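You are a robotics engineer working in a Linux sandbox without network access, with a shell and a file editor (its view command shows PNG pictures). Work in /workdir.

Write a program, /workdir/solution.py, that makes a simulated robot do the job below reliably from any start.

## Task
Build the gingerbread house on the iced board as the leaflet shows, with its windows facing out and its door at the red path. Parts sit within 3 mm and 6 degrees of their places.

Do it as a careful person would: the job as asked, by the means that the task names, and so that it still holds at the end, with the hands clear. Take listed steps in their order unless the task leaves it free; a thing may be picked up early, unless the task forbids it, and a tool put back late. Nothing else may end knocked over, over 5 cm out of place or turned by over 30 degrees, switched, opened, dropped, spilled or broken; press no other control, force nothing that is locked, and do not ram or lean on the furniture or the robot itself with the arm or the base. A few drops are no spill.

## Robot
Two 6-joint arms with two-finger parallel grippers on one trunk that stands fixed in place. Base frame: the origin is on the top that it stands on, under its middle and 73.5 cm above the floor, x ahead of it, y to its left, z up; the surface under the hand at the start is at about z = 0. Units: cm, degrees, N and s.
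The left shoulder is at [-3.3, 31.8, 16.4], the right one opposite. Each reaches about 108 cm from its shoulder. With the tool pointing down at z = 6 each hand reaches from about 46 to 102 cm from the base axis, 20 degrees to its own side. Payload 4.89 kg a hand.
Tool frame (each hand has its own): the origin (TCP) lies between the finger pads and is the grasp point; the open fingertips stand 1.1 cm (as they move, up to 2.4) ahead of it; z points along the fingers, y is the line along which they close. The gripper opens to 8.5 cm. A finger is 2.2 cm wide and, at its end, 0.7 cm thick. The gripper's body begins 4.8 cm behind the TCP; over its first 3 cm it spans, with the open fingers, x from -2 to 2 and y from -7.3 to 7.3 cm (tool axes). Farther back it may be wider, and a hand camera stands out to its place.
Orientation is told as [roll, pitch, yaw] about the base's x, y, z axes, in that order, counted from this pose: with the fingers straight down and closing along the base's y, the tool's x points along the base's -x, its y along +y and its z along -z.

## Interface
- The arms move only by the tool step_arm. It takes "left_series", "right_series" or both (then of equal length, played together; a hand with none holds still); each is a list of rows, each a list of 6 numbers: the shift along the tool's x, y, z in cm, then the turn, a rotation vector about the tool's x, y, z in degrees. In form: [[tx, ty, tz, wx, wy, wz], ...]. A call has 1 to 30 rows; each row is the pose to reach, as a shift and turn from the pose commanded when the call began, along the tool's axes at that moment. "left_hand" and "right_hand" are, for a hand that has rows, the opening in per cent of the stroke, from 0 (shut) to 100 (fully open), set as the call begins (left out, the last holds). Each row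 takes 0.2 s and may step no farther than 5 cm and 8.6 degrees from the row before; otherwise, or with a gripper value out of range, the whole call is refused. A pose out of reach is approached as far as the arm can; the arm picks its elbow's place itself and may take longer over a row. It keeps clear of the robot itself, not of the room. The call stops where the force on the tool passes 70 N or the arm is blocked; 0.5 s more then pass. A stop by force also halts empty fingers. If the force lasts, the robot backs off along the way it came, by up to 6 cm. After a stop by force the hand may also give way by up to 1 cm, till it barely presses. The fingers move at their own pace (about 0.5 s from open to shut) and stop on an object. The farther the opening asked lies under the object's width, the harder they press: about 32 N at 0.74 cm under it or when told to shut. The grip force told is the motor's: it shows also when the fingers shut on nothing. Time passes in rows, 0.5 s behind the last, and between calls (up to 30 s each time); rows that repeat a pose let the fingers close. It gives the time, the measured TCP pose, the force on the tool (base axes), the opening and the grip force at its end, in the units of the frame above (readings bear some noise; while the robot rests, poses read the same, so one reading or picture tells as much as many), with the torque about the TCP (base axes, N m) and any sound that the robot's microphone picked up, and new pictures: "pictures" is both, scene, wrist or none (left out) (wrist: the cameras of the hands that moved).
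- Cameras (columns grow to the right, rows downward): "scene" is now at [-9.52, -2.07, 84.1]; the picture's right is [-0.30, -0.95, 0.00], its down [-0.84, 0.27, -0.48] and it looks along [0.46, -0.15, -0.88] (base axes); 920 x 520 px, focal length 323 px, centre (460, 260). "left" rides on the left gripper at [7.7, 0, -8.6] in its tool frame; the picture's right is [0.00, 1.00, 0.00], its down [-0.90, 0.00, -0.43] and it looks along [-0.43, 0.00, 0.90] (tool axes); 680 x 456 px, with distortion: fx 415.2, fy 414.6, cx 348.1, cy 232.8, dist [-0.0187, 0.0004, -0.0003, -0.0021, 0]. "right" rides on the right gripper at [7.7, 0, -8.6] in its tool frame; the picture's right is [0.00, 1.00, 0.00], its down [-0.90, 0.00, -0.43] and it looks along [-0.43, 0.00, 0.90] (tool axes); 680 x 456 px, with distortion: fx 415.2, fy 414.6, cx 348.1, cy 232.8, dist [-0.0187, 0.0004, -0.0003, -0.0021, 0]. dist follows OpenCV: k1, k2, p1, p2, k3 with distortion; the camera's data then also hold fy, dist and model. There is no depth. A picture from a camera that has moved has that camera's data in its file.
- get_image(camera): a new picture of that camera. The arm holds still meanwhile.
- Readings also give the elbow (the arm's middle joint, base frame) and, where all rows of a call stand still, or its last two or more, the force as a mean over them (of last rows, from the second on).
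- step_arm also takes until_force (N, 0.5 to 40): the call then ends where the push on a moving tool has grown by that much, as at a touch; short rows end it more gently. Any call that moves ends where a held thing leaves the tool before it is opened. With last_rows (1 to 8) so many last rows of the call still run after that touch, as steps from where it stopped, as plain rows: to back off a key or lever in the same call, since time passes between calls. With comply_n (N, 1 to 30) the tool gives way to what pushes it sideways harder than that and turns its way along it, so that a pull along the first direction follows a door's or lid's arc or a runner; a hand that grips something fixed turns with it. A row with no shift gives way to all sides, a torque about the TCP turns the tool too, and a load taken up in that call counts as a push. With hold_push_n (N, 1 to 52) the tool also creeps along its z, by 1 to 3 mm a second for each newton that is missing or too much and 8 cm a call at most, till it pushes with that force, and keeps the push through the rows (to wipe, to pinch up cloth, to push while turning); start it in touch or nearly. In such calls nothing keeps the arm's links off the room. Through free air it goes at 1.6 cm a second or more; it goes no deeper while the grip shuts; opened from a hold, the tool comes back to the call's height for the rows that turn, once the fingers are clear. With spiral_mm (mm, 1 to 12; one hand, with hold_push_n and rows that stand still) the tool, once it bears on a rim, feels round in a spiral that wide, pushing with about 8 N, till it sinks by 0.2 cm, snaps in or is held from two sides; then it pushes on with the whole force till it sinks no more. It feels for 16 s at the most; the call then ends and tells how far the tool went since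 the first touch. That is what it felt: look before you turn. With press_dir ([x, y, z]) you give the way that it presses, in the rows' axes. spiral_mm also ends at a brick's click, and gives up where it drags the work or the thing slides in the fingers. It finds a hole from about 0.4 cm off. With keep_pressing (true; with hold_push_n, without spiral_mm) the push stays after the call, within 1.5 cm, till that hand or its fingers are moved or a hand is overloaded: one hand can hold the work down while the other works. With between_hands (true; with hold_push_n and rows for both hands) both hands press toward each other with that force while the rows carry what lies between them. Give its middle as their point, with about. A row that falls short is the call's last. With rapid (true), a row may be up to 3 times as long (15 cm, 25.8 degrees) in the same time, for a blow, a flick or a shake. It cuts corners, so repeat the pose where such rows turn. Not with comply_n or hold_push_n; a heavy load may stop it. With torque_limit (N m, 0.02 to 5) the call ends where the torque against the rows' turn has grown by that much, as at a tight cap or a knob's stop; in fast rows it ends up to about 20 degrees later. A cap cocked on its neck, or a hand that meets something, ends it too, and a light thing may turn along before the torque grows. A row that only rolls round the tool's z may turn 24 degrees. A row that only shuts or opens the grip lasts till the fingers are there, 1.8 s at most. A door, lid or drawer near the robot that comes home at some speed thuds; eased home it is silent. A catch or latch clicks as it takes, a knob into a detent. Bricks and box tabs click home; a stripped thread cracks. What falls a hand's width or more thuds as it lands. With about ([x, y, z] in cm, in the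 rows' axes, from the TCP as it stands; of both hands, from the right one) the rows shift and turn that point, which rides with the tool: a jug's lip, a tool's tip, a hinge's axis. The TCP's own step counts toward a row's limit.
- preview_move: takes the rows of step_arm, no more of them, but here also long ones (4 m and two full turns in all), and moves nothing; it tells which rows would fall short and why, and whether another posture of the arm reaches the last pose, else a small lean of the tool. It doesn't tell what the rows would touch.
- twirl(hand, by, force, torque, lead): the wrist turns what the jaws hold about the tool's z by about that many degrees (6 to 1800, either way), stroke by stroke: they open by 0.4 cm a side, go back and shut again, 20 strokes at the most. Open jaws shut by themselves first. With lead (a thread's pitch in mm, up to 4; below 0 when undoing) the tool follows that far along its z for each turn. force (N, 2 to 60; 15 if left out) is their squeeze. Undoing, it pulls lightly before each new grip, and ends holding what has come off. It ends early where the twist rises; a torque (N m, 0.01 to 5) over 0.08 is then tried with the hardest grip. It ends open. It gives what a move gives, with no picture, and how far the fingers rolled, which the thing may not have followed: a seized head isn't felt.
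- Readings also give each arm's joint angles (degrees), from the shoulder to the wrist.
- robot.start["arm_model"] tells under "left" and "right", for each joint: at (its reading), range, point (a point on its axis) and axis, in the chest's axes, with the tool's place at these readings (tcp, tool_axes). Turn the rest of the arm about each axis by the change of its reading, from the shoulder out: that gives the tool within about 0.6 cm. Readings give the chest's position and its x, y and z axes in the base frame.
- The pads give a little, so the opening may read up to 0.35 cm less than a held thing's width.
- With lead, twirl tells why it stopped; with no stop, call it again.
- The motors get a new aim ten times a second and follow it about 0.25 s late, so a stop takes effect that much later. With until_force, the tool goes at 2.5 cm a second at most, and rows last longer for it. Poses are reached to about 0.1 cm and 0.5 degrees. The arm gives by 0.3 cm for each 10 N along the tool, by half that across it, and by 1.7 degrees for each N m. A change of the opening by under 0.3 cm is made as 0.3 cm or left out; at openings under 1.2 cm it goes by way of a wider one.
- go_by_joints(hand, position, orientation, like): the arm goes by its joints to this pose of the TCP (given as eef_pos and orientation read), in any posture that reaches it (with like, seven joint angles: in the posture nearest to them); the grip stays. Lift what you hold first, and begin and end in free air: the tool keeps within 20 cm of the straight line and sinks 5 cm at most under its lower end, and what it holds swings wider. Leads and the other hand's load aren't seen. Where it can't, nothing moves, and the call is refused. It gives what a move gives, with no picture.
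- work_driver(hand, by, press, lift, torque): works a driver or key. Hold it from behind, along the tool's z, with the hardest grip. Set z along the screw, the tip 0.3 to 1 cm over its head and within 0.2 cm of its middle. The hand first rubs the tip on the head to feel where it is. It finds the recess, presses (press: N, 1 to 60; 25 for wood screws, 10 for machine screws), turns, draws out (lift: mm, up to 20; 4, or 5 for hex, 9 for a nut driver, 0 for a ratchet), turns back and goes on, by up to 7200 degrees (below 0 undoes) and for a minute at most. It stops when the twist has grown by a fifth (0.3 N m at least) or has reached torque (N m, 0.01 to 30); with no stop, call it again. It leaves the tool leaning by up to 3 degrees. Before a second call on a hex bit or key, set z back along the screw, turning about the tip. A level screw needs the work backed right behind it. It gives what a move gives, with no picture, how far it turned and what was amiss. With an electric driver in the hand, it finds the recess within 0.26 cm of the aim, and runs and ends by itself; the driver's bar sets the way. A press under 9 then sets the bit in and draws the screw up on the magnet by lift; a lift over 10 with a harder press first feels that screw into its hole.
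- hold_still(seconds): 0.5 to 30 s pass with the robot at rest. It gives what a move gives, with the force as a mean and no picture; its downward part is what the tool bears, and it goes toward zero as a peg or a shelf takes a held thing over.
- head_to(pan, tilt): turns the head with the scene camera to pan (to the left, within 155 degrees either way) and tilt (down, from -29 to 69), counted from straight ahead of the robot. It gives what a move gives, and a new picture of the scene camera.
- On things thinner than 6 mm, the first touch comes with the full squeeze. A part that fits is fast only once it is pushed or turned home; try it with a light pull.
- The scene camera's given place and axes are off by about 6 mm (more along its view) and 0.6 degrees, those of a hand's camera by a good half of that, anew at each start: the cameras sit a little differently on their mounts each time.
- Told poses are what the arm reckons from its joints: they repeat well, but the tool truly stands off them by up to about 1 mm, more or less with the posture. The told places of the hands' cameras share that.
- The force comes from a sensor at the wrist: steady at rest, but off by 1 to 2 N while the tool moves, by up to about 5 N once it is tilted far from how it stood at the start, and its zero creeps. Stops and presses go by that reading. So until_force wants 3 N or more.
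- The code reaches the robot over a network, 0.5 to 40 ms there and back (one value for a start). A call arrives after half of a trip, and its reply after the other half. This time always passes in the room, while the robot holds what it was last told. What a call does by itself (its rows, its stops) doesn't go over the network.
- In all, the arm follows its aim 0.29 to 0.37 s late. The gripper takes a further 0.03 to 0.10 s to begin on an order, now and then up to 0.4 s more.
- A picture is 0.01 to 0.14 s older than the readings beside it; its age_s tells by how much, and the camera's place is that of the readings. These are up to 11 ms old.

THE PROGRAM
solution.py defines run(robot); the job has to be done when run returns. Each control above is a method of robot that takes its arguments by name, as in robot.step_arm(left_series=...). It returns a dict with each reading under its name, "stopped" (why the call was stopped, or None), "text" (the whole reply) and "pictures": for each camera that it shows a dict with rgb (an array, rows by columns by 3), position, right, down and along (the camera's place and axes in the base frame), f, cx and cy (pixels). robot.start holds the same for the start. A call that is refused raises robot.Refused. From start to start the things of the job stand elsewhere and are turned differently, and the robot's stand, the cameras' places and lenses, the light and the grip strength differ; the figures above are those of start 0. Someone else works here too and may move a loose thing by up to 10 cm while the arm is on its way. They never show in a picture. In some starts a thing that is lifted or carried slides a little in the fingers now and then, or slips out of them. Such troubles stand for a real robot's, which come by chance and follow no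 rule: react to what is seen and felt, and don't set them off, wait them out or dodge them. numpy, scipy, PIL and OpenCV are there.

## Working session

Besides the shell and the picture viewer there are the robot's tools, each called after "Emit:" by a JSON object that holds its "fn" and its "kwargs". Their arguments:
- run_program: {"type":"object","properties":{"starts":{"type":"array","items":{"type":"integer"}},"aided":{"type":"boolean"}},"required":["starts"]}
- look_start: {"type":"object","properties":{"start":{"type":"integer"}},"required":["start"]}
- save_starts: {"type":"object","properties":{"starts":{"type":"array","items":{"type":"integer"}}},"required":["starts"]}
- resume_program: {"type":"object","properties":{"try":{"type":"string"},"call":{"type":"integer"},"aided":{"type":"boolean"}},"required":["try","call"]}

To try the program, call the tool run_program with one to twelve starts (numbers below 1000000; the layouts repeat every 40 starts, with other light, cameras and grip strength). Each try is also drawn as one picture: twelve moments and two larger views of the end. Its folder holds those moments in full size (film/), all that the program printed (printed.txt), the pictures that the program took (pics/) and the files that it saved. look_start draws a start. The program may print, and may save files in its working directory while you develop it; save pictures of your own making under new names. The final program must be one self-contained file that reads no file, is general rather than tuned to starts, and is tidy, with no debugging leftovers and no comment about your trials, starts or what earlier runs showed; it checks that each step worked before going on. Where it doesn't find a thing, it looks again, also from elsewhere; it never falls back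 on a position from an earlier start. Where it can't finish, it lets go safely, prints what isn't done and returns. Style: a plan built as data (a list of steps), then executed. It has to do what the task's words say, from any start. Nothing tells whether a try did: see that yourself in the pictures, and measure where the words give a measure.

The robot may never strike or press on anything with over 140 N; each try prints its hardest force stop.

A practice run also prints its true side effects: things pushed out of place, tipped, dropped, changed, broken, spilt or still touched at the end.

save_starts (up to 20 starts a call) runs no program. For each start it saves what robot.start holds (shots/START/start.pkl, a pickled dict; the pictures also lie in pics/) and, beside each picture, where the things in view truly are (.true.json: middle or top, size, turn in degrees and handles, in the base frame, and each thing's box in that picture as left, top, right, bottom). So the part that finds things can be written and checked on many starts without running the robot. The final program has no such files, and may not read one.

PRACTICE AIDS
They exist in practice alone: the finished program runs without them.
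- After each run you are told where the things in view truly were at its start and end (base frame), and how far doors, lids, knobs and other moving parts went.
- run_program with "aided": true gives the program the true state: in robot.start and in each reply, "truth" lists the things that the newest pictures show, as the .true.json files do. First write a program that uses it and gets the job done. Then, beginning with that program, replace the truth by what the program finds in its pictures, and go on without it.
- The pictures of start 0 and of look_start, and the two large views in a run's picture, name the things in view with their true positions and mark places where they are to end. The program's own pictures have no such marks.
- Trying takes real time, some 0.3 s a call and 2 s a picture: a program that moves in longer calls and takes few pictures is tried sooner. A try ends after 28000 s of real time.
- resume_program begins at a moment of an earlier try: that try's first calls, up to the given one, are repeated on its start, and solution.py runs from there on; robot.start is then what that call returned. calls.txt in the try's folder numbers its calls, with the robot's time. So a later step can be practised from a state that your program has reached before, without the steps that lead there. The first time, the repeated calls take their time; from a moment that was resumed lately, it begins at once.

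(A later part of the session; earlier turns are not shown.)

```bash
cd /workdir; ls; wc -l src/*.py dev/*.py; cat src/a_geometry.py src/b_kit.py
```

```text
dev
pics
runs
shots
solution.py
src
start0
   137 src/a_geometry.py
   187 src/b_kit.py
   415 src/c_vision.py
   278 src/d_motion.py
   101 src/e_plan.py
   118 src/f_site.py
   181 src/g_scout.py
   311 src/h_builder.py
    33 dev/bm.py
    71 dev/cal0.py
    22 dev/e1.py
    78 dev/e2.py
    39 dev/e3.py
    52 dev/e4.py
    65 dev/e5.py
    33 dev/e6.py
    17 dev/ev.py
    22 dev/geo.py
     9 dev/gr.py
    74 dev/k0.py
    52 dev/lib.py
    10 dev/meas1.py
    39 dev/mini.py
    13 dev/mont.py
    47 dev/plan.py
    26 dev/prev.py
     9 dev/see.py
    17 dev/show.py
     7 dev/st.py
    15 dev/t1.py
    19 dev/t2.py
     6 dev/t3.py
    21 dev/t4.py
    10 dev/t5.py
     8 dev/t6.py
    10 dev/t7.py
    34 dev/t8.py
    12 dev/t9.py
    80 dev/tail.py
    17 dev/th.py
     5 dev/tw.py
  2700 total
"""Builds the gingerbread house on the iced board. Units: cm, degrees, N, s."""
from copy import copy
from dataclasses import dataclass, replace
from functools import partial
from itertools import chain, product

import cv2
import numpy as np
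from scipy.ndimage import map_coordinates, uniform_filter1d
from scipy.spatial.transform import Rotation

# ------------------------------------------------------------------ geometry

X, Y, Z = np.eye(3)
DOWN = np.diag([-1.0, 1.0, -1.0])   # the tool's axes at orientation [0, 0, 0]


class Setback(Exception):
    """Something did not work out; the step may be tried again."""


def pose(place=(0, 0, 0), axes=np.eye(3)):
    frame = np.eye(4)
    frame[:3, :3], frame[:3, 3] = axes, place
    return frame


def shift(x=0.0, y=0.0, z=0.0):
    return pose((x, y, z))


def turn(axis, degrees=1.0):
    return pose(axes=cv2.Rodrigues(np.radians(degrees) * np.asarray(axis, float))[0])


def inverse(frame):
    return pose(-frame[:3, :3].T @ frame[:3, 3], frame[:3, :3].T)


def apply(frame, points):
    return np.asarray(points, float) @ frame[:3, :3].T + frame[:3, 3]


def from_row(row):
    """The pose that a shift and a rotation vector stand for."""
    return shift(*row[:3]) @ turn(row[3:6])


def to_row(frame):
    return np.r_[frame[:3, 3], Rotation.from_matrix(frame[:3, :3]).as_rotvec(degrees=True)]


def apart(first, second):
    """The distance and the angle between two poses."""
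    row = to_row(inverse(first) @ second)
    return np.linalg.norm(row[:3]), np.linalg.norm(row[3:])


def heading(frame):
    return np.degrees(np.arctan2(frame[1, 0], frame[0, 0]))


def unit(vectors):
    return vectors / np.maximum(np.linalg.norm(vectors, axis=-1, keepdims=True), 1e-12)


def rectangle(half_x, half_y, x=0.0, y=0.0):
    return np.array([[-1, -1], [1, -1], [1, 1], [-1, 1]]) * [half_x, half_y] + [x, y]


def ellipse(half_x, half_y, x=0.0, y=0.0, corners=16):
    angles = np.arange(corners) * 2 * np.pi / corners
    scale = 2 / (1 + np.cos(np.pi / corners))
    return np.c_[np.cos(angles), np.sin(angles)] * [half_x, half_y] * scale + [x, y]


def rounded(half_x, half_y, radius, steps=6):
    angles = np.radians([90 * (quarter + i / steps) for quarter in range(4) for i in range(steps + 1)])
    middles = np.repeat([[1, 1], [-1, 1], [-1, -1], [1, -1]], steps + 1, axis=0)
    return middles * [half_x - radius, half_y - radius] + radius * np.c_[np.cos(angles), np.sin(angles)]


def mirrored(half):
    """An outline from its half at x >= 0."""
    return np.array(list(half) + [(-x, y) for x, y in reversed(half) if x > 0])


class Prism:
    """An outline, with any holes, drawn out along the z axis of a frame."""

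    def __init__(self, colour, loops, low, high, frame=np.eye(4), sharp=True):
        self.colour, self.low, self.high, self.frame, self.sharp = colour, low, high, frame, sharp
        self.first = np.vstack(loops)
        self.side = np.vstack([np.roll(loop, -1, axis=0) - loop for loop in loops])
        least, most = np.r_[self.first.min(0), low], np.r_[self.first.max(0), high]
        self.middle, self.radius = (least + most) / 2, np.linalg.norm(most - least) / 2

    def hit(self, eye, rays):
        """How far each ray goes till it meets the solid."""
        caps = (np.array([[self.low], [self.high]]) - eye[2]) / (rays[:, 2] + 1e-12)
        near, far = np.maximum(caps.min(0), 0), caps.max(0)
        across = np.c_[rays[:, 1] + 1e-9, -rays[:, 0]]
        offset, slant = self.first - eye[:2], across @ -self.side.T + 1e-15
        share = across @ offset.T / slant
        reach = (offset[:, 0] * self.side[:, 1] - offset[:, 1] * self.side[:, 0]) / slant
        crossing = (share >= 0) & (share < 1) & (reach > near[:, None])
        way = np.where(crossing.sum(1) % 2, near, np.where(crossing, reach, np.inf).min(1))
        return np.where(way <= far, way, np.inf)

    def edges(self, eye, spacing):
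        """Points on the solid's edges, and the edges' directions there."""
        flat = np.c_[self.side, np.zeros(len(self.side))]
        foot, head = (np.c_[self.first, np.full(len(flat), z)] for z in (self.low, self.high))
        starts, spans = np.vstack([foot, head, foot]), np.vstack([flat, flat, head - foot])
        counts = np.ceil(np.linalg.norm(spans, axis=1) / spacing).astype(int)
        shares = np.concatenate([(np.arange(count) + 0.5) / count for count in counts])
        spans = np.repeat(spans, counts, axis=0)
        return np.repeat(starts, counts, axis=0) + shares[:, None] * spans, unit(spans)


class Ball:
    def __init__(self, colour, radius, place=(0, 0, 0), sharp=True):
        self.colour, self.radius, self.sharp = colour, radius, sharp
        self.frame, self.middle = pose(place), np.zeros(3)

    def hit(self, eye, rays):
        nearest = -rays @ eye
        room = self.radius ** 2 - eye @ eye + nearest ** 2
        return np.where(room > 0, nearest - np.sqrt(np.abs(room)), np.inf)

    def edges(self, eye, spacing):
        """Points on the ball's rim as the eye sees it, and the rim's directions there."""
        toward, lean = unit(eye), self.radius / np.linalg.norm(eye)
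        side = unit(np.cross(toward, [0.3, 0.5, 0.8]))
        angles = np.arange(0, 2 * np.pi, spacing / self.radius)[:, None]
        outward = np.cos(angles) * side + np.sin(angles) * np.cross(toward, side)
        return self.radius * (outward * np.sqrt(1 - lean ** 2) + toward * lean), np.cross(toward, outward)


# ------------------------------------------------------------------- the kit

# Each colour's brightness, redness and blueness: logarithms, counted from the table's.
COLOURS = {
    "table": (-0.15, 0, 0), "white": (0.2, 0.15, -0.135), "dark": (-0.95, 0.07, -0.05),
    "brown": (-0.7, 0.55, -0.51), "wood": (-0.2, 0.31, -0.36), "pink": (-0.25, 0.52, 0.04),
    "red": (-1.15, 0.85, -0.08), "green": (-0.45, -0.38, -0.66), "orange": (-0.15, 0.65, -1.0),
    "yellow": (-0.35, 0.38, -0.95),
}
COLOUR = {name: index for index, name in enumerate(COLOURS)}

UPRIGHT = turn(X, 90)               # stands an outline on its foot, its face toward -y
SLOPE = 40.0                        # of the roof
APEX = 5.0 + 5.4 * np.tan(np.radians(SLOPE))
FLOOR = 1.4                         # height of the grooves' floor
TAB = 4.08                          # from a gable's apex to the middle of its tabs
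KNOB = -0.31                        # from a roof's middle to its holes and knob, toward the eave
STICK = 4.3                         # from the lollipop's middle to its tip


@dataclass(eq=False)
class Shape:
    """What a thing looks like, and the room that it takes."""
    solids: list
    key: str                        # the colours to seek it by
    spot: tuple                     # the middle of those colours
    area: tuple                     # the least and most of them that a view from above shows
    blocks: list                    # (low corner, high corner, frame) of boxes that hold it
    period: float = 360             # it looks the same after this turn about z


def block(half_x, half_y, low, high, x=0.0, y=0.0, frame=np.eye(4)):
    return np.array([x - half_x, y - half_y, low]), np.array([x + half_x, y + half_y, high]), frame


def plate(colour, loops, half=0.3, sharp=True):
    return Prism(colour, loops, -half, half, UPRIGHT, sharp)


def icing(colour, outline, height=0.04):
    """A picture on the face of an upright plate."""
    return Prism(colour, [outline], 0.3, 0.3 + height, UPRIGHT, sharp=False)


def window(half, x, z):
    return [icing("white", rectangle(half, half, x, z), 0.06),
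            icing("yellow", rectangle(half - 0.17, half - 0.17, x, z), 0.07)]


def ribbon(points, half):
    points = np.asarray(points, float)
    along = unit(np.gradient(points, axis=0))
    return np.vstack([points + along[:, ::-1] * [half, -half], (points - along[:, ::-1] * [half, -half])[::-1]])


def slope_frame(side):
    """On a gable's slope at its tab: x down the slope, z out of it."""
    return turn(Z, 90 - 90 * side) @ shift(z=APEX) @ turn(Y, SLOPE) @ shift(x=TAB)


def wall_shape():
    outline = mirrored([(5.8, 0), (5.8, 6), (4.5, 6), (4.35, 5.7), (4.35, 2.77), (3.65, 2.77),
                        (3.65, 5.7), (3.5, 6)])
    solids = [plate("brown", [outline]), icing("white", rectangle(3.25, 0.15, 0, 1.3), 0.1),
              *window(0.97, -1.7, 3.25), *window(0.97, 1.7, 3.25)]
    return Shape(solids, "brown", (0, 0, 3), (5, 150), [block(5.8, 0.3, 0, 6)])


def gable_shape(height, front):
    tab = apply(slope_frame(1), [(0.6, 0, 0), (0.6, 0, 0.75), (0.37, 0, 1), (-0.37, 0, 1),
                                 (-0.6, 0, 0.75), (-0.6, 0, 0)])[:, ::2]
    outline = mirrored([(3.1, 0), (3.25, 0.35), (3.25, 2.8), (3.95, 2.8), (3.95, 0.35), (4.1, 0), (5.4, 0),
                        (5.4, 5), *map(tuple, tab), (0.3, APEX - 0.25), (0.3, height - 0.2), (0.15, height)])
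    trim = icing("white", ribbon([(-4.1, 5), (0, 8.5), (4.1, 5)], 0.2), 0.1)
    blocks = [block(5.4, 0.3, 0, 5), block(0.3, 0.3, 5, height)]
    for side in (1, -1):
        blocks += [block(3.5, 0.3, -4, 0, -0.55, frame=slope_frame(side)),
                   block(0.6, 0.3, 0, 1, frame=slope_frame(side))]
    return Shape([plate("brown", [outline]), trim, *front], "brown", (0, 0, 4), (5, 200), blocks)


def roof_shape():
    holes = [rectangle(0.68, 0.41, KNOB, y) for y in (-4, 4)]
    along = np.linspace(-5.45, 5.45, 25)
    wave = 0.7 * np.abs(np.sin(along * np.pi / 1.817))
    solids = [Prism("brown", [rectangle(3.4, 5.78), *holes], 0, 0.6),
              Prism("green", [ellipse(0.78, 0.78, KNOB, corners=10)], 0.6, 1.6, sharp=False),
              Ball("green", 0.74, (KNOB, 0, 1.5), sharp=False)]
    solids += [Prism("white", [ribbon(np.c_[x + wave, along], 0.09)], 0.6, 0.74, sharp=False)
               for x in (-2.66, 0.94, 2.34)]
    blocks = [block(3.4, 5.8, 0, 0.6), block(0.8, 0.8, 0.6, 2.2, KNOB)]
    return Shape(solids, "green", (KNOB, 0, 1.5), (0.8, 9), blocks)


def wafer_shape():
    solids = [Prism("pink", [rectangle(1.1, 5.6), rectangle(0.4, 0.4, 0, 4), rectangle(0.4, 0.4, 0, -4)], 0, 1.5)]
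    solids += [Ball("white", 0.22, (0, 0.8 * i, 1.5), sharp=False) for i in range(-3, 4)]
    return Shape(solids, "pink", (0, 0, 1), (6, 70), [block(1.1, 5.6, 0, 1.5)], 180)


def chimney_shape():
    solids = [Prism("red", [rectangle(1, 1)], 0, 2.6), Prism("white", [rounded(1.03, 1.03, 0.2, 2)], 2.6, 2.95)]
    return Shape(solids, "red pink", (0, 0, 1.2), (0.4, 16), [block(1, 1, 0, 3)], 90)


def tree_shape():
    crown = [(2.1, 1.35), (1.05, 3.15), (1.65, 3.15), (0.62, 4.8), (1.2, 4.8), (0, 6.6)]
    needles = mirrored([(0.92 * x, 3.4 + 0.95 * (z - 3.4)) for x, z in crown])
    solids = [plate("brown", [mirrored([(0.8, 0), (0.8, 1.35), *crown])]), plate("green", [needles], 0.33, False)]
    blocks = [block(2.1, 0.3, 1.35, 3.5), block(1.3, 0.3, 0, 6.6)]
    return Shape(solids, "green", (0, 0, 3.3), (1, 25), blocks, 180)


def lollipop_shape():
    solids = [Ball("orange", 1.1), Prism("white", [ellipse(1.1, 1.1)], -0.17, 0.17, sharp=False),
              Prism("white", [ellipse(0.22, 0.22, corners=10)], -STICK, -1)]
    return Shape(solids, "orange", (0, 0, 0), (0.8, 12), [block(0.9, 0.9, -1, 1), block(0.25, 0.25, -STICK, -1)])


def board_shape():
    half = 0.37
    quarter = [(3.6 - half, 4 + half), (3.6 - half, 5.845), (3.6 + half, 5.845), (3.6 + half, 4 + half),
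               (5.5, 4 + half), (5.5, 4 - half), (3.6 + half, 4 - half)]
    grooves = mirrored(quarter + [(x, -y) for x, y in reversed(quarter)])
    holes = [grooves, rectangle(3.6 - half, 4 - half), rectangle(0.855, half, -9, -4.5),
             rectangle(0.855, half, 9, 3), ellipse(0.26, 0.26, 8.5, -5.8, 8)]
    solids = [Prism("dark", [rectangle(12.5, 9)], 0, FLOOR, sharp=False),
              Prism("white", [rounded(11.8, 8.3, 2), *holes], FLOOR, 2.08)]
    solids += [Prism("red", [ellipse(0.81, 0.455, x, y)], 2.08, 2.14)
               for x, y in ((0, -5.2), (-0.3, -6.4), (0.2, -7.6))]
    return Shape(solids, "white", (0, 0, 2), (100, np.inf), [block(12.5, 9, 0, 2.1)])


def leaflet_shape():
    lean = shift(y=-9.65) @ turn(X, -27)
    solids = [Prism("white", [rectangle(21, 0.15, 0, 0.15)], 0, 29.7, lean)]
    blocks = [block(21, 0.3, 0, 29.7, y=0.3, frame=lean), block(21, 9.65, 0, 0.4),
              block(21, 5, 0, 18, y=4.65), block(21, 7, 0, 9, y=2.65)]
    return Shape(solids, "white", tuple(apply(lean, (0, 0, 4))), (150, np.inf), blocks)


def rack_shape(outline, holes, key, spot, area):
    solids = [Prism("wood", [outline, *holes], 0.4, 1.6), Prism("wood", [outline], 0, 0.4)]
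    return Shape(solids, key, spot, area, [block(*outline.max(0), 0, 1.6)])


def loaded(holder, contents):
    """The shape of a rack or the board with parts, given as (shape, pose), on it."""
    whole = replace(holder, solids=list(holder.solids), blocks=list(holder.blocks))
    for shape, place in contents:
        whole.blocks += [(low, high, place @ frame) for low, high, frame in shape.blocks]
        for solid in shape.solids:
            whole.solids.append(copy(solid))
            whole.solids[-1].frame = place @ solid.frame
    return whole


WALL, ROOF, WAFER, CHIMNEY = wall_shape(), roof_shape(), wafer_shape(), chimney_shape()
TREE, LOLLIPOP, BOARD, LEAFLET = tree_shape(), lollipop_shape(), board_shape(), leaflet_shape()
ARCH = mirrored([(1, 0), (1, 0.68), (0.85, 0.85), (0.5, 0.97), (0, 1)])
DOOR_GABLE = gable_shape(11.0, [icing("white", ARCH * [1.42, 3.9] + [0, 0.85], 0.06),
                                icing("red", ARCH * [1.22, 3.72] + [0, 0.85], 0.07),
                                icing("white", ellipse(0.6, 0.6, 0, 6.3, 8), 0.06)])
WINDOW_GABLE = gable_shape(12.3, window(1.5, 0, 4.15))
PLATE_RACK = rack_shape(rounded(6.6, 10.5, 0.5, 2), [rectangle(6, 0.4, 0, y) for y in (-9, -3, 3, 9)],
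                        "brown wood", (0, 0, 2), (15, np.inf))
TREE_RACK = rack_shape(rounded(8.9, 1.5, 0.5, 2), [rectangle(0.9, 0.37, x) for x in (0, -6.8)],
                       "green", (0, 0, 3.7), (1, 25))


def finger_solids(width):
    """The fingers as the hand's camera sees them, drawn a little large."""
    tip, pad = fingertip(width) + 0.25, width / 2
    outline = np.array([(pad - 0.05, tip), (pad + 1, tip), (pad + 1.7, tip - 0.6), (pad + 1.7, tip - 4),
                        (pad + 3.8, tip - 4.2), (8, -8), (pad - 0.05, -8)])
    knuckle = np.array([(pad + 0.1, tip - 4), (pad + 3.8, tip - 4.2), (8, -8), (0, -8), (0, -5),
                        (min(pad, 1.5), -5)])
    sideways = pose(axes=np.c_[Y, Z, X])
    return [Prism(None, [loop * [side, 1]], -half, half, sideways)
            for side in (1, -1) for loop, half in ((outline, 1.3), (knuckle, 2.0))]


def fingertip(width):
    """How far the fingertips stand ahead of the TCP at this opening."""
    return np.interp(width, [0, 2.1, 4.2, 6.4, 8.5], [2.45, 2.45, 2.25, 1.85, 1.15])
```

```bash
cd /workdir; cat src/c_vision.py
```

```text
# -------------------------------------------------------------------- vision

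PALETTE = np.array(list(COLOURS.values()))
SPREAD = np.array([0.45, 0.1, 0.1])       # how much brightness, redness and blueness vary


class Picture:
    """A picture without distortion, and the camera that took it."""

    def __init__(self, data):
        self.lens = np.array([[data["f"], 0, data["cx"]], [0, data.get("fy", data["f"]), data["cy"]], [0, 0, 1]])
        axes = np.c_[data["right"], data["down"], data["along"]]
        self.camera = pose(data["position"], Rotation.from_matrix(axes).as_matrix())
        self.rgb = cv2.undistort(np.asarray(data["rgb"], np.float32), self.lens, data.get("dist", np.zeros(5)))
        self.size = np.array(self.rgb.shape[1::-1])
        red, green, blue = np.log(cv2.GaussianBlur(self.rgb, (0, 0), 0.7) + 6).transpose(2, 0, 1)
        self.tone = np.dstack([green, red - green, blue - green])
        self.table, self.tint = self.table_tone()
        self.cover = []                     # the robot's own fingers, as (solids, pose)
        self.known_chances = None

    def table_tone(self):
        """The size and the tone of the largest bluish area."""
        tones = self.tone[::4, ::4].reshape(-1, 3)
        middle = np.array([5.05, -0.13, 0.075])
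        for width in (0.1, 0.07, 0.04, 0.04):
            near = (np.abs(tones - middle) < [0.7, width, width]).all(1)
            middle = np.median(tones[near], axis=0) if near.sum() > 200 else middle
        return near.sum(), middle

    def chances(self):
        """For each pixel, how likely each colour is."""
        if self.known_chances is None:
            costs = [cv2.transform(cv2.transform(self.tone, likeness(tone, self.tint)) ** 2, np.ones((1, 3)))
                     for tone in PALETTE]
            weights = np.exp(-0.5 * np.dstack(costs))
            weights /= weights.sum(2, keepdims=True) + 1e-3
            weights[..., COLOUR["orange"]] += weights[..., COLOUR["brown"]]     # as it looks in shade
            self.known_chances = weights.astype(np.float16)
        return self.known_chances

    def pixels(self, points, camera=None):
        seen = apply(inverse(self.camera if camera is None else camera), points.reshape(-1, 3)) @ self.lens.T
        return (seen[:, :2] / np.maximum(seen[:, 2:], 1e-3)).reshape(*points.shape[:-1], 2)

    def rays(self, pixels):
        return unit(np.c_[pixels, np.ones(len(pixels))] @ np.linalg.inv(self.lens).T) @ self.camera[:3, :3].T

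    def on_level(self, pixels, height):
        rays = self.rays(pixels)
        return self.camera[:3, 3] + rays * ((height - self.camera[2, 3]) / np.minimum(rays[:, 2:], -1e-3))

    def holds(self, pixels, border=3):
        return ((pixels > border) & (pixels < self.size - 1 - border)).all(-1)

    def cast(self, pixels, scene):
        """The distance, colour and index of what each pixel shows, of a scene of (solids, pose)."""
        return cast_rays(self.camera[:3, 3], self.rays(pixels), scene + self.cover)


def cast_rays(eye, rays, scene):
    depth, colour, owner = np.full(len(rays), np.inf), np.zeros(len(rays), int), np.full(len(rays), -1)
    for index, (solids, place) in enumerate(scene):
        for solid in solids:
            frame = place @ solid.frame
            toward = apply(frame, solid.middle) - eye
            near = np.flatnonzero(toward @ toward - (rays @ toward) ** 2 < solid.radius ** 2)
            if len(near):
                back = np.linalg.inv(frame)
                ways = rays[near] @ back[:3, :3].T
                way = solid.hit(apply(back, eye), unit(ways)) / np.linalg.norm(ways, axis=1)
                first = (way < depth[near]) & (way >= 0)
                near = near[first]
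                depth[near], colour[near], owner[near] = way[first], COLOUR.get(solid.colour, -1), index
    return depth, colour, owner


def likeness(tone, tint):
    """Maps a pixel's tone to its deviations from a colour; strong colours vary more, most of all in strength."""
    strength = np.linalg.norm(tone[1:])
    red, blue = tone[1:] / strength if strength else (1, 0)
    scale = np.array([[1 / 0.42, 0, 0], [0, red, blue], [0, -blue, red]])
    scale[1:] /= [[0.055 + 0.2 * strength], [0.045 + 0.09 * strength]]
    return np.c_[scale, -scale @ (tint + tone)]


def corners(shape):
    return np.vstack([apply(frame, list(product(*zip(low, high)))) for low, high, frame in shape.blocks])


def template(picture, shape, place, others=(), count=900):
    """Points on the thing and on the table just round it, with the colours that they should show."""
    outline = picture.pixels(apply(place, corners(shape)))
    low, high = outline.min(0), outline.max(0)
    rim = np.clip(0.15 * (high - low).min(), 4, 25)
    low, high = np.maximum(low - rim, 0), np.minimum(high + rim, picture.size)
    if (high - low < 3).any():
        return np.zeros((0, 3)), np.zeros(0, int)
    step = max(0.9, np.sqrt((high - low).prod() / count))
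    grid = np.stack(np.meshgrid(*(np.arange(a, b, step) for a, b in zip(low, high))), -1)
    pixels = grid.reshape(-1, 2)
    depth, colour, owner = picture.cast(pixels, [(shape.solids, place), *others])
    reach = 2 * int(np.ceil(rim / step)) + 1
    near = cv2.dilate((owner == 0).reshape(grid.shape[:2]).astype(np.uint8), np.ones((reach, reach))).ravel()
    keep = (near > 0) & (owner <= 0)
    points = np.where(owner[keep, None] == 0,
                      picture.camera[:3, 3] + picture.rays(pixels[keep]) * np.minimum(depth[keep, None], 1e4),
                      picture.on_level(pixels[keep], 0))
    return points, colour[keep]


def agreement(picture, points, colours, shifts=np.zeros((1, 3))):
    """From 0 to 1, how well the picture shows the template at each shift."""
    counts = np.bincount(colours, minlength=len(COLOURS))
    if counts[1:].sum() < 8:
        return np.zeros(len(shifts))
    weights = counts[colours] ** -0.5
    pixels = np.rint(picture.pixels(points + shifts[:, None])).astype(int)
    columns, rows = np.clip(pixels, 0, picture.size - 1).transpose(2, 0, 1)
    return (picture.chances()[rows, columns, colours] * picture.holds(pixels, 0)) @ weights / weights.sum()


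def seeds(picture, shape, height, others, region):
    """Places in the region where the picture shows about as much of the shape's key colour as the shape has."""
    mask = (picture.chances()[..., [COLOUR[name] for name in shape.key.split()]].sum(2) > 0.4).astype(np.uint8)
    _, labels, stats, pixels = cv2.connectedComponentsWithStats(cv2.dilate(mask, np.ones((3, 3))))
    patches = np.arange(len(stats))
    if shape.area[1] == np.inf:             # its colour may run into its surroundings
        pixels = picture.pixels(region.grid(6, height))
        pixels = pixels[picture.holds(pixels)]
        patches = labels[pixels[:, 1].astype(int), pixels[:, 0].astype(int)]
    spots = picture.on_level(pixels, height)
    scale = np.linalg.norm(spots - picture.camera[:3, 3], axis=1) / picture.lens[0, 0]
    areas = stats[patches, cv2.CC_STAT_AREA] * scale ** 2
    fitting = (patches > 0) & (areas > shape.area[0]) & (areas < shape.area[1]) & region.holds(spots)
    return spots[fitting][picture.cast(pixels[fitting], list(others))[2] < 0]


@dataclass
class Region:
    """A rectangle on the table."""
    frame: np.ndarray
    low: tuple
    high: tuple

    def holds(self, points):
        local = apply(inverse(self.frame), points)[..., :2]
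        return ((local >= self.low) & (local <= self.high)).all(-1)

    def grid(self, spacing, height=0.0):
        lines = [np.arange(low + spacing / 2, high, spacing) for low, high in zip(self.low, self.high)]
        return apply(self.frame, list(product(*lines, [0]))) * [1, 1, 0] + height * Z


def search(picture, shape, rests, region, others=()):
    """Where in the region the picture may show the shape: (agreement, pose), the best first."""
    def best_near(place, span, count):
        steps = np.linspace(-span, span, 7)
        shifts = np.array(list(product(steps, steps, [0])))
        marks = agreement(picture, *template(picture, shape, place, others, count), shifts)
        return marks.max(), pose(shifts[marks.argmax()]) @ place

    rough, found, size = [], [], min(np.ptp(corners(shape), axis=0).max(), 25)
    for spot in seeds(picture, shape, apply(rests[0], shape.spot)[2], others, region):
        tries = [best_near(shift(*(spot - apply(place, shape.spot))[:2]) @ place, 0.3 + size / 9, 400)
                 for place in rests]
        rough += sorted(tries, key=lambda pair: -pair[0])[:4]
    for mark, place in sorted(rough, key=lambda pair: -pair[0])[:12]:
        for scale in (1, 0.5, 0.25) if mark > 0.25 else ():
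            pivot = pose(apply(place, shape.spot))
            mark, place = max((best_near(pivot @ turn(Z, yaw * scale) @ inverse(pivot) @ place,
                                         scale * (0.2 + size / 18), 900) for yaw in (0, -7, 7)),
                              key=lambda pair: pair[0])
        found.append((mark, place))
    return sorted(found, key=lambda pair: -pair[0])


def borders(picture, shape, place, others):
    """The thing's edges that part two colours in this view: points, pixels, normals and the colours."""
    eye = picture.camera[:3, 3]
    spacing = 5 * np.linalg.norm(apply(place, shape.spot) - eye) / picture.lens[0, 0]
    points, along = [], []
    for solid in shape.solids:
        if solid.sharp:
            spots, ways = solid.edges(apply(inverse(place @ solid.frame), eye), spacing)
            points.append(apply(solid.frame, spots))
            along.append(ways @ solid.frame[:3, :3].T)
    points, along = np.vstack(points), np.vstack(along)
    pixels = picture.pixels(apply(place, points))
    normals = unit(picture.pixels(apply(place, points + 0.01 * along)) - pixels)[:, ::-1] * [1, -1]
    scene = [(shape.solids, place), *others]
    keep = picture.holds(pixels, 6)
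    keep[keep] = (picture.cast(pixels[keep], scene)[0]
                  > np.linalg.norm(apply(place, points[keep]) - eye, axis=1) - 0.03)
    points, pixels, normals = points[keep], pixels[keep], normals[keep]
    probes = pixels + np.array([-2.2, -0.2, 0.2, 2.2])[:, None, None] * normals
    far_a, a, b, far_b = picture.cast(probes.reshape(-1, 2), scene)[1].reshape(4, -1)
    keep = (a != b) & (a == far_a) & (b == far_b) & (np.minimum(a, b) >= 0)
    return points[keep], pixels[keep], normals[keep], a[keep], b[keep]


def find_borders(picture, pixels, normals, before, after, reach):
    """How far along its normal each border truly lies, and whether it shows at all."""
    steps = np.arange(-reach - 4, reach + 4.1, 0.5)
    line = pixels[:, None] + steps[:, None] * normals[:, None]

    def read(image):
        return np.stack([map_coordinates(image[..., channel], [line[..., 1], line[..., 0]], order=1, mode="nearest")
                         for channel in range(3)], -1)

    change = PALETTE[after] - PALETTE[before]
    probe = change / SPREAD ** 2
    tones = read(picture.tone) - (picture.tint + PALETTE[before])[:, None]
    profile = (tones * probe[:, None]).sum(2) / (change * probe).sum(1)[:, None]
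    profile = uniform_filter1d(np.clip(profile, -0.4, 1.4), 3, axis=1)
    rise = (profile[:, 8:] - profile[:, :-8])[:, 4:-4]
    best = (np.minimum(rise, 1.2) - 0.25 * np.abs(steps[8:-8]) / reach).argmax(1)
    rows, middle = np.arange(len(best)), best + 8
    window = read(picture.rgb)[rows[:, None], middle[:, None] + np.arange(-8, 9)]
    contrast = window[:, 12:15].mean(1) - window[:, 2:5].mean(1)
    slope = uniform_filter1d(((window[:, 2:] - window[:, :-2]) * contrast[:, None]).sum(2), 3, axis=1)
    peak = 3 + slope[:, 3:-3].argmax(1)
    left, top, right = (slope[rows, peak + i] for i in (-1, 0, 1))
    fine = np.clip(0.5 * (left - right) / np.minimum(left - 2 * top + right, -1e-6), -1, 1)
    return steps[middle] + 0.5 * (peak - 7 + fine), rise[rows, best] > 0.3


@dataclass
class Fit:
    values: np.ndarray
    doubt: np.ndarray               # the values' standard deviations
    share: float                    # of the expected borders, how many lie where they should
    count: int


def fit_views(shape, pictures, layout, doubt, slack, others=()):
    """Fits values, expected near zero within their doubts, so that the shape's borders match the pictures.

    layout(values) gives for each picture the thing's pose and the camera's; slack is how many cm
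    the borders may be off at first.
    """
    doubt = np.maximum(np.asarray(doubt, float), 1e-4)
    values, share, count = np.zeros(len(doubt)), 0.0, 0
    stiffness = np.diag(doubt ** -2)
    place, camera = layout(values)[0]
    reach = slack * pictures[0].lens[0, 0] / np.linalg.norm(apply(place, shape.spot) - camera[:3, 3])
    for reach in [round(reach / 1.8 ** i) for i in range(6) if reach / 1.8 ** i > 3.5] + [3, 2]:
        marks, count = [], 0
        for picture, (place, camera) in zip(pictures, layout(values)):
            picture = copy(picture)
            picture.camera = camera
            points, pixels, normals, before, after = borders(picture, shape, place, others)
            offsets, shown = find_borders(picture, pixels, normals, before, after, reach)
            marks.append((points[shown], (pixels + offsets[:, None] * normals)[shown], normals[shown]))
            count += len(points)

        def misses(trial):
            return np.concatenate([((picture.pixels(apply(place, points), camera) - goals) * normals).sum(1)
                                   for picture, (place, camera), (points, goals, normals)
                                   in zip(pictures, layout(trial), marks)])

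        miss = misses(values)
        slopes = np.array([(misses(values + nudge) - miss) / 1e-3 for nudge in 1e-3 * np.eye(len(values))]).T
        for tolerance in np.array([0.6, 0.4, 0.25, 0.25]) * reach:
            weights = 1 / (1 + (miss / tolerance) ** 2) ** 2 / (0.5 * reach) ** 2
            stiffness = slopes.T @ (slopes * weights[:, None]) + np.diag(doubt ** -2)
            values = values - np.linalg.solve(stiffness, slopes.T @ (weights * miss) + values / doubt ** 2)
            miss = misses(values)
        share = (np.abs(miss) < 1.2).sum() / max(count, 12)
    return Fit(values, np.sqrt(np.diag(np.linalg.inv(stiffness))), share, count)


def fit_pose(shape, pictures, place, doubt, slack, others=(), axes=None):
    """Refines a pose. The doubts are those of a shift and turn in the given frame, else on the table."""
    axes = pose(place[:3, 3]) if axes is None else axes
    rest = inverse(axes) @ place
    fit = fit_views(shape, pictures, lambda row: [(axes @ from_row(row) @ rest, each.camera) for each in pictures],
                    doubt, slack, others)
    return axes @ from_row(fit.values) @ rest, fit


def identify(picture, shape, rests, region, others=()):
    """The likeliest pose of the shape in the region, and from 0 to 1 how well the picture bears it out."""
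    best, tried = (None, 0.0), []
    for mark, place in search(picture, shape, rests, region, others):
        if len(tried) < 4 and mark > 0.3 and all((np.array(apart(place, old)) > (1.5, 20)).any() for old in tried):
            tried.append(place)
            best = max(best, judge(picture, shape, place, others), key=lambda pair: pair[1])
    return best


def judge(picture, shape, place, others):
    """Refines the pose of a thing on the table, and tells from 0 to 1 how well the picture bears it out."""
    slack = 0.02 * np.linalg.norm(place[:3, 3] - picture.camera[:3, 3])
    place, fit = fit_pose(shape, [picture], place, (1, 1, 0.3 * slack, 0.4, 0.4, 5), slack, others)
    mark = fit.share * agreement(picture, *template(picture, shape, place, others, 2500))[0]
    return place, mark * in_view(picture, shape, place, others) * min(1, 0.5 / fit.doubt[:2].max())


def in_view(picture, shape, place, others):
    """1 where at least half of the thing's lower outline lies in plain view, else less."""
    points = apply(place, corners(shape))
    points = points[points[:, 2] < 8]
    pixels = picture.pixels(points)
    clear = picture.cast(pixels, list(others))[0] > np.linalg.norm(points - picture.camera[:3, 3], axis=1) - 1
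    return min(1.0, 2 * np.mean(picture.holds(pixels) & clear))


def fit_held(shape, pictures, place, pinch, doubt, thinned, others):
    """How a held part has slid about the pinch, as a row, and the share of its borders that bear that out.

    The pads flatten the part, so it is fitted as thinner by about the given share.
    """
    def fit_from(start):
        def layout(row):
            squeezed = from_row(start + row[:6]) @ np.diag([1, 1 - thinned + row[6], 1, 1])
            return [(pinch @ squeezed @ inverse(pinch) @ place, each.camera) for each in pictures]

        fit = fit_views(shape, pictures, layout, [*doubt, 0.01 + 0.5 * thinned], 0.6, others)
        return start + fit.values[:6], fit.share

    best = fit_from(np.zeros(6))
    for z, pitch in ((0.7, 0), (1.4, 0), (0.3, 9), (0.3, -9), (-0.6, 0)) if best[1] < 0.75 else ():
        row, share = fit_from(np.array([0, 0, z, 0, pitch, 0]))
        best = (row, share) if share > best[1] + 0.05 else best
    return best


def surface(shape, count=240):
    """Points over the shape, their colours, and their outward directions, each as long as its area."""
    low, high = corners(shape).min(0), corners(shape).max(0)
    size, found = high - low, []
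    cells = np.ceil(size / np.sqrt(2 * size @ np.roll(size, 1) / count))
    for axis, sign in product(range(3), (1, -1)):
        counts, outward = np.where(np.arange(3) == axis, 1, cells), sign * np.eye(3)[axis]
        eye = (low + high) / 2 + 500 * outward
        rays = unit(low + size * list(product(*((np.arange(n) + 0.5) / n for n in counts))) - eye)
        depth, colour, owner = cast_rays(eye, rays, [(shape.solids, np.eye(4))])
        area = np.prod(size / counts) / size[axis]
        found += [(eye + ray * way, tone, area * outward)
                  for ray, way, tone in zip(rays[owner == 0], depth[owner == 0], colour[owner == 0])]
    return map(np.array, zip(*found))


class Surprise:
    """What a picture shows, on a coarse grid, that the known things and the bare table do not explain."""
    STEP = 3

    def __init__(self, picture, scene, region):
        grid = np.stack(np.meshgrid(*(np.arange(1, size - 1, self.STEP) for size in picture.size)), -1)
        self.picture, self.pixels, self.shape = picture, grid.reshape(-1, 2), grid.shape[:2]
        self.depth, colour, owner = picture.cast(self.pixels, scene)
        printed = np.isin(owner, [index for index, (solids, _) in enumerate(scene) if solids is LEAFLET.solids])
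        unknown = (colour < 0) | printed | (owner < 0) & ~region.holds(picture.on_level(self.pixels, 0))
        expected = (colour[:, None] == np.arange(len(COLOURS))) | unknown[:, None]
        expected = cv2.dilate(expected.reshape(*self.shape, -1).astype(np.uint8), np.ones((3, 3)))
        chances = picture.chances()[grid[..., 1], grid[..., 0]].astype(np.float32)
        explained = np.minimum((chances * expected).sum(2, keepdims=True), 1)
        self.gain = np.log((chances + 0.15) / (explained + 0.15)).reshape(len(self.pixels), -1) * ~unknown[:, None]

    def patches(self, colour):
        """The pixels of unexplained patches of this colour."""
        mask = (self.gain[:, colour] > 0.7).reshape(self.shape).astype(np.uint8)
        return self.pixels[cv2.morphologyEx(mask, cv2.MORPH_OPEN, np.ones((2, 2))).ravel() > 0]

    def worth(self, points, colours, facing):
        """For each set of surface points, how much of the picture they explain, less what they contradict."""
        sight = self.picture.camera[:3, 3] - points
        distance = np.linalg.norm(sight, axis=2)
        cells = (self.picture.pixels(points) // self.STEP).clip(-1, 1e4).astype(int)
        inside = ((cells >= 0) & (cells < self.shape[::-1])).all(2)
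        index = np.where(inside, cells[..., 1] * self.shape[1] + cells[..., 0], 0)
        area = np.maximum((facing * sight).sum(2), 0) / distance
        return (area * inside * (distance < self.depth[index] + 0.3) * self.gain[index, colours]).sum(1)


def seek(pictures, shape, scene, region):
    """The likeliest pose of a part that may lie in any way, and from 0 to 1 how well the pictures bear it out."""
    points, colours, facing = surface(shape)
    middle, chance = points.mean(0), np.random.default_rng(0)
    views = [Surprise(picture, scene, region) for picture in pictures]
    sizes = np.bincount(colours, np.linalg.norm(facing, axis=1))
    patches = [(view.picture, view.patches(sizes.argmax())) for view in views]
    places = [picture.on_level(chance.choice(pixels, 700), chance.exponential(3, (700, 1)))
              for picture, pixels in patches if len(pixels) > 8]
    if not places:
        return None, 0.0

    def worth(places, turned):
        axes = turned.as_matrix().transpose(0, 2, 1)
        spots = (points - middle) @ axes + places[:, None]
        sunk = np.maximum(-spots[..., 2], 0).max(1)
        return sum(view.worth(spots, colours, facing @ axes) for view in views) - sizes.sum() * sunk

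    places = np.vstack(places)
    turned = Rotation.from_quat(chance.normal(size=(len(places), 4)))
    for keep, stride in zip(np.geomspace(120, 6, 24).astype(int), np.geomspace(1, 0.06, 24)):
        best = np.argsort(-worth(places, turned))[:keep]
        places, turned = places[best], turned[best]
        parents, steps = np.repeat(np.arange(keep), 10), chance.normal(size=(keep, 10, 6)) * stride
        steps = (steps * (np.arange(10) > 0)[:, None]).reshape(-1, 6)
        places = places[parents] + steps[:, :3] * np.sqrt(sizes.sum()) / 9
        turned = Rotation.from_rotvec(25 * steps[:, 3:], degrees=True) * turned[parents]
        best = worth(places, turned).reshape(keep, 10).argmax(1) + 10 * np.arange(keep)
        places, turned = places[best], turned[best]
    found, best = [], worth(places, turned).argmax()
    for flip in [np.eye(4)] + [turn(axis, 180) for axis in (X, Y, Z)]:
        place = pose(places[best], turned[best].as_matrix()) @ flip @ pose(-middle)
        place, fit = fit_pose(shape, pictures, place, (0.5, 0.5, 0.5, 6, 6, 6), 0.9, scene,
                              pose(places[best]))
        marks = [agreement(picture, *template(picture, shape, place, scene, 2500))[0] for picture in pictures]
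        found.append((place, fit.share * np.mean(sorted(marks)[-2:])))
    return max(found, key=lambda pair: pair[1])
```

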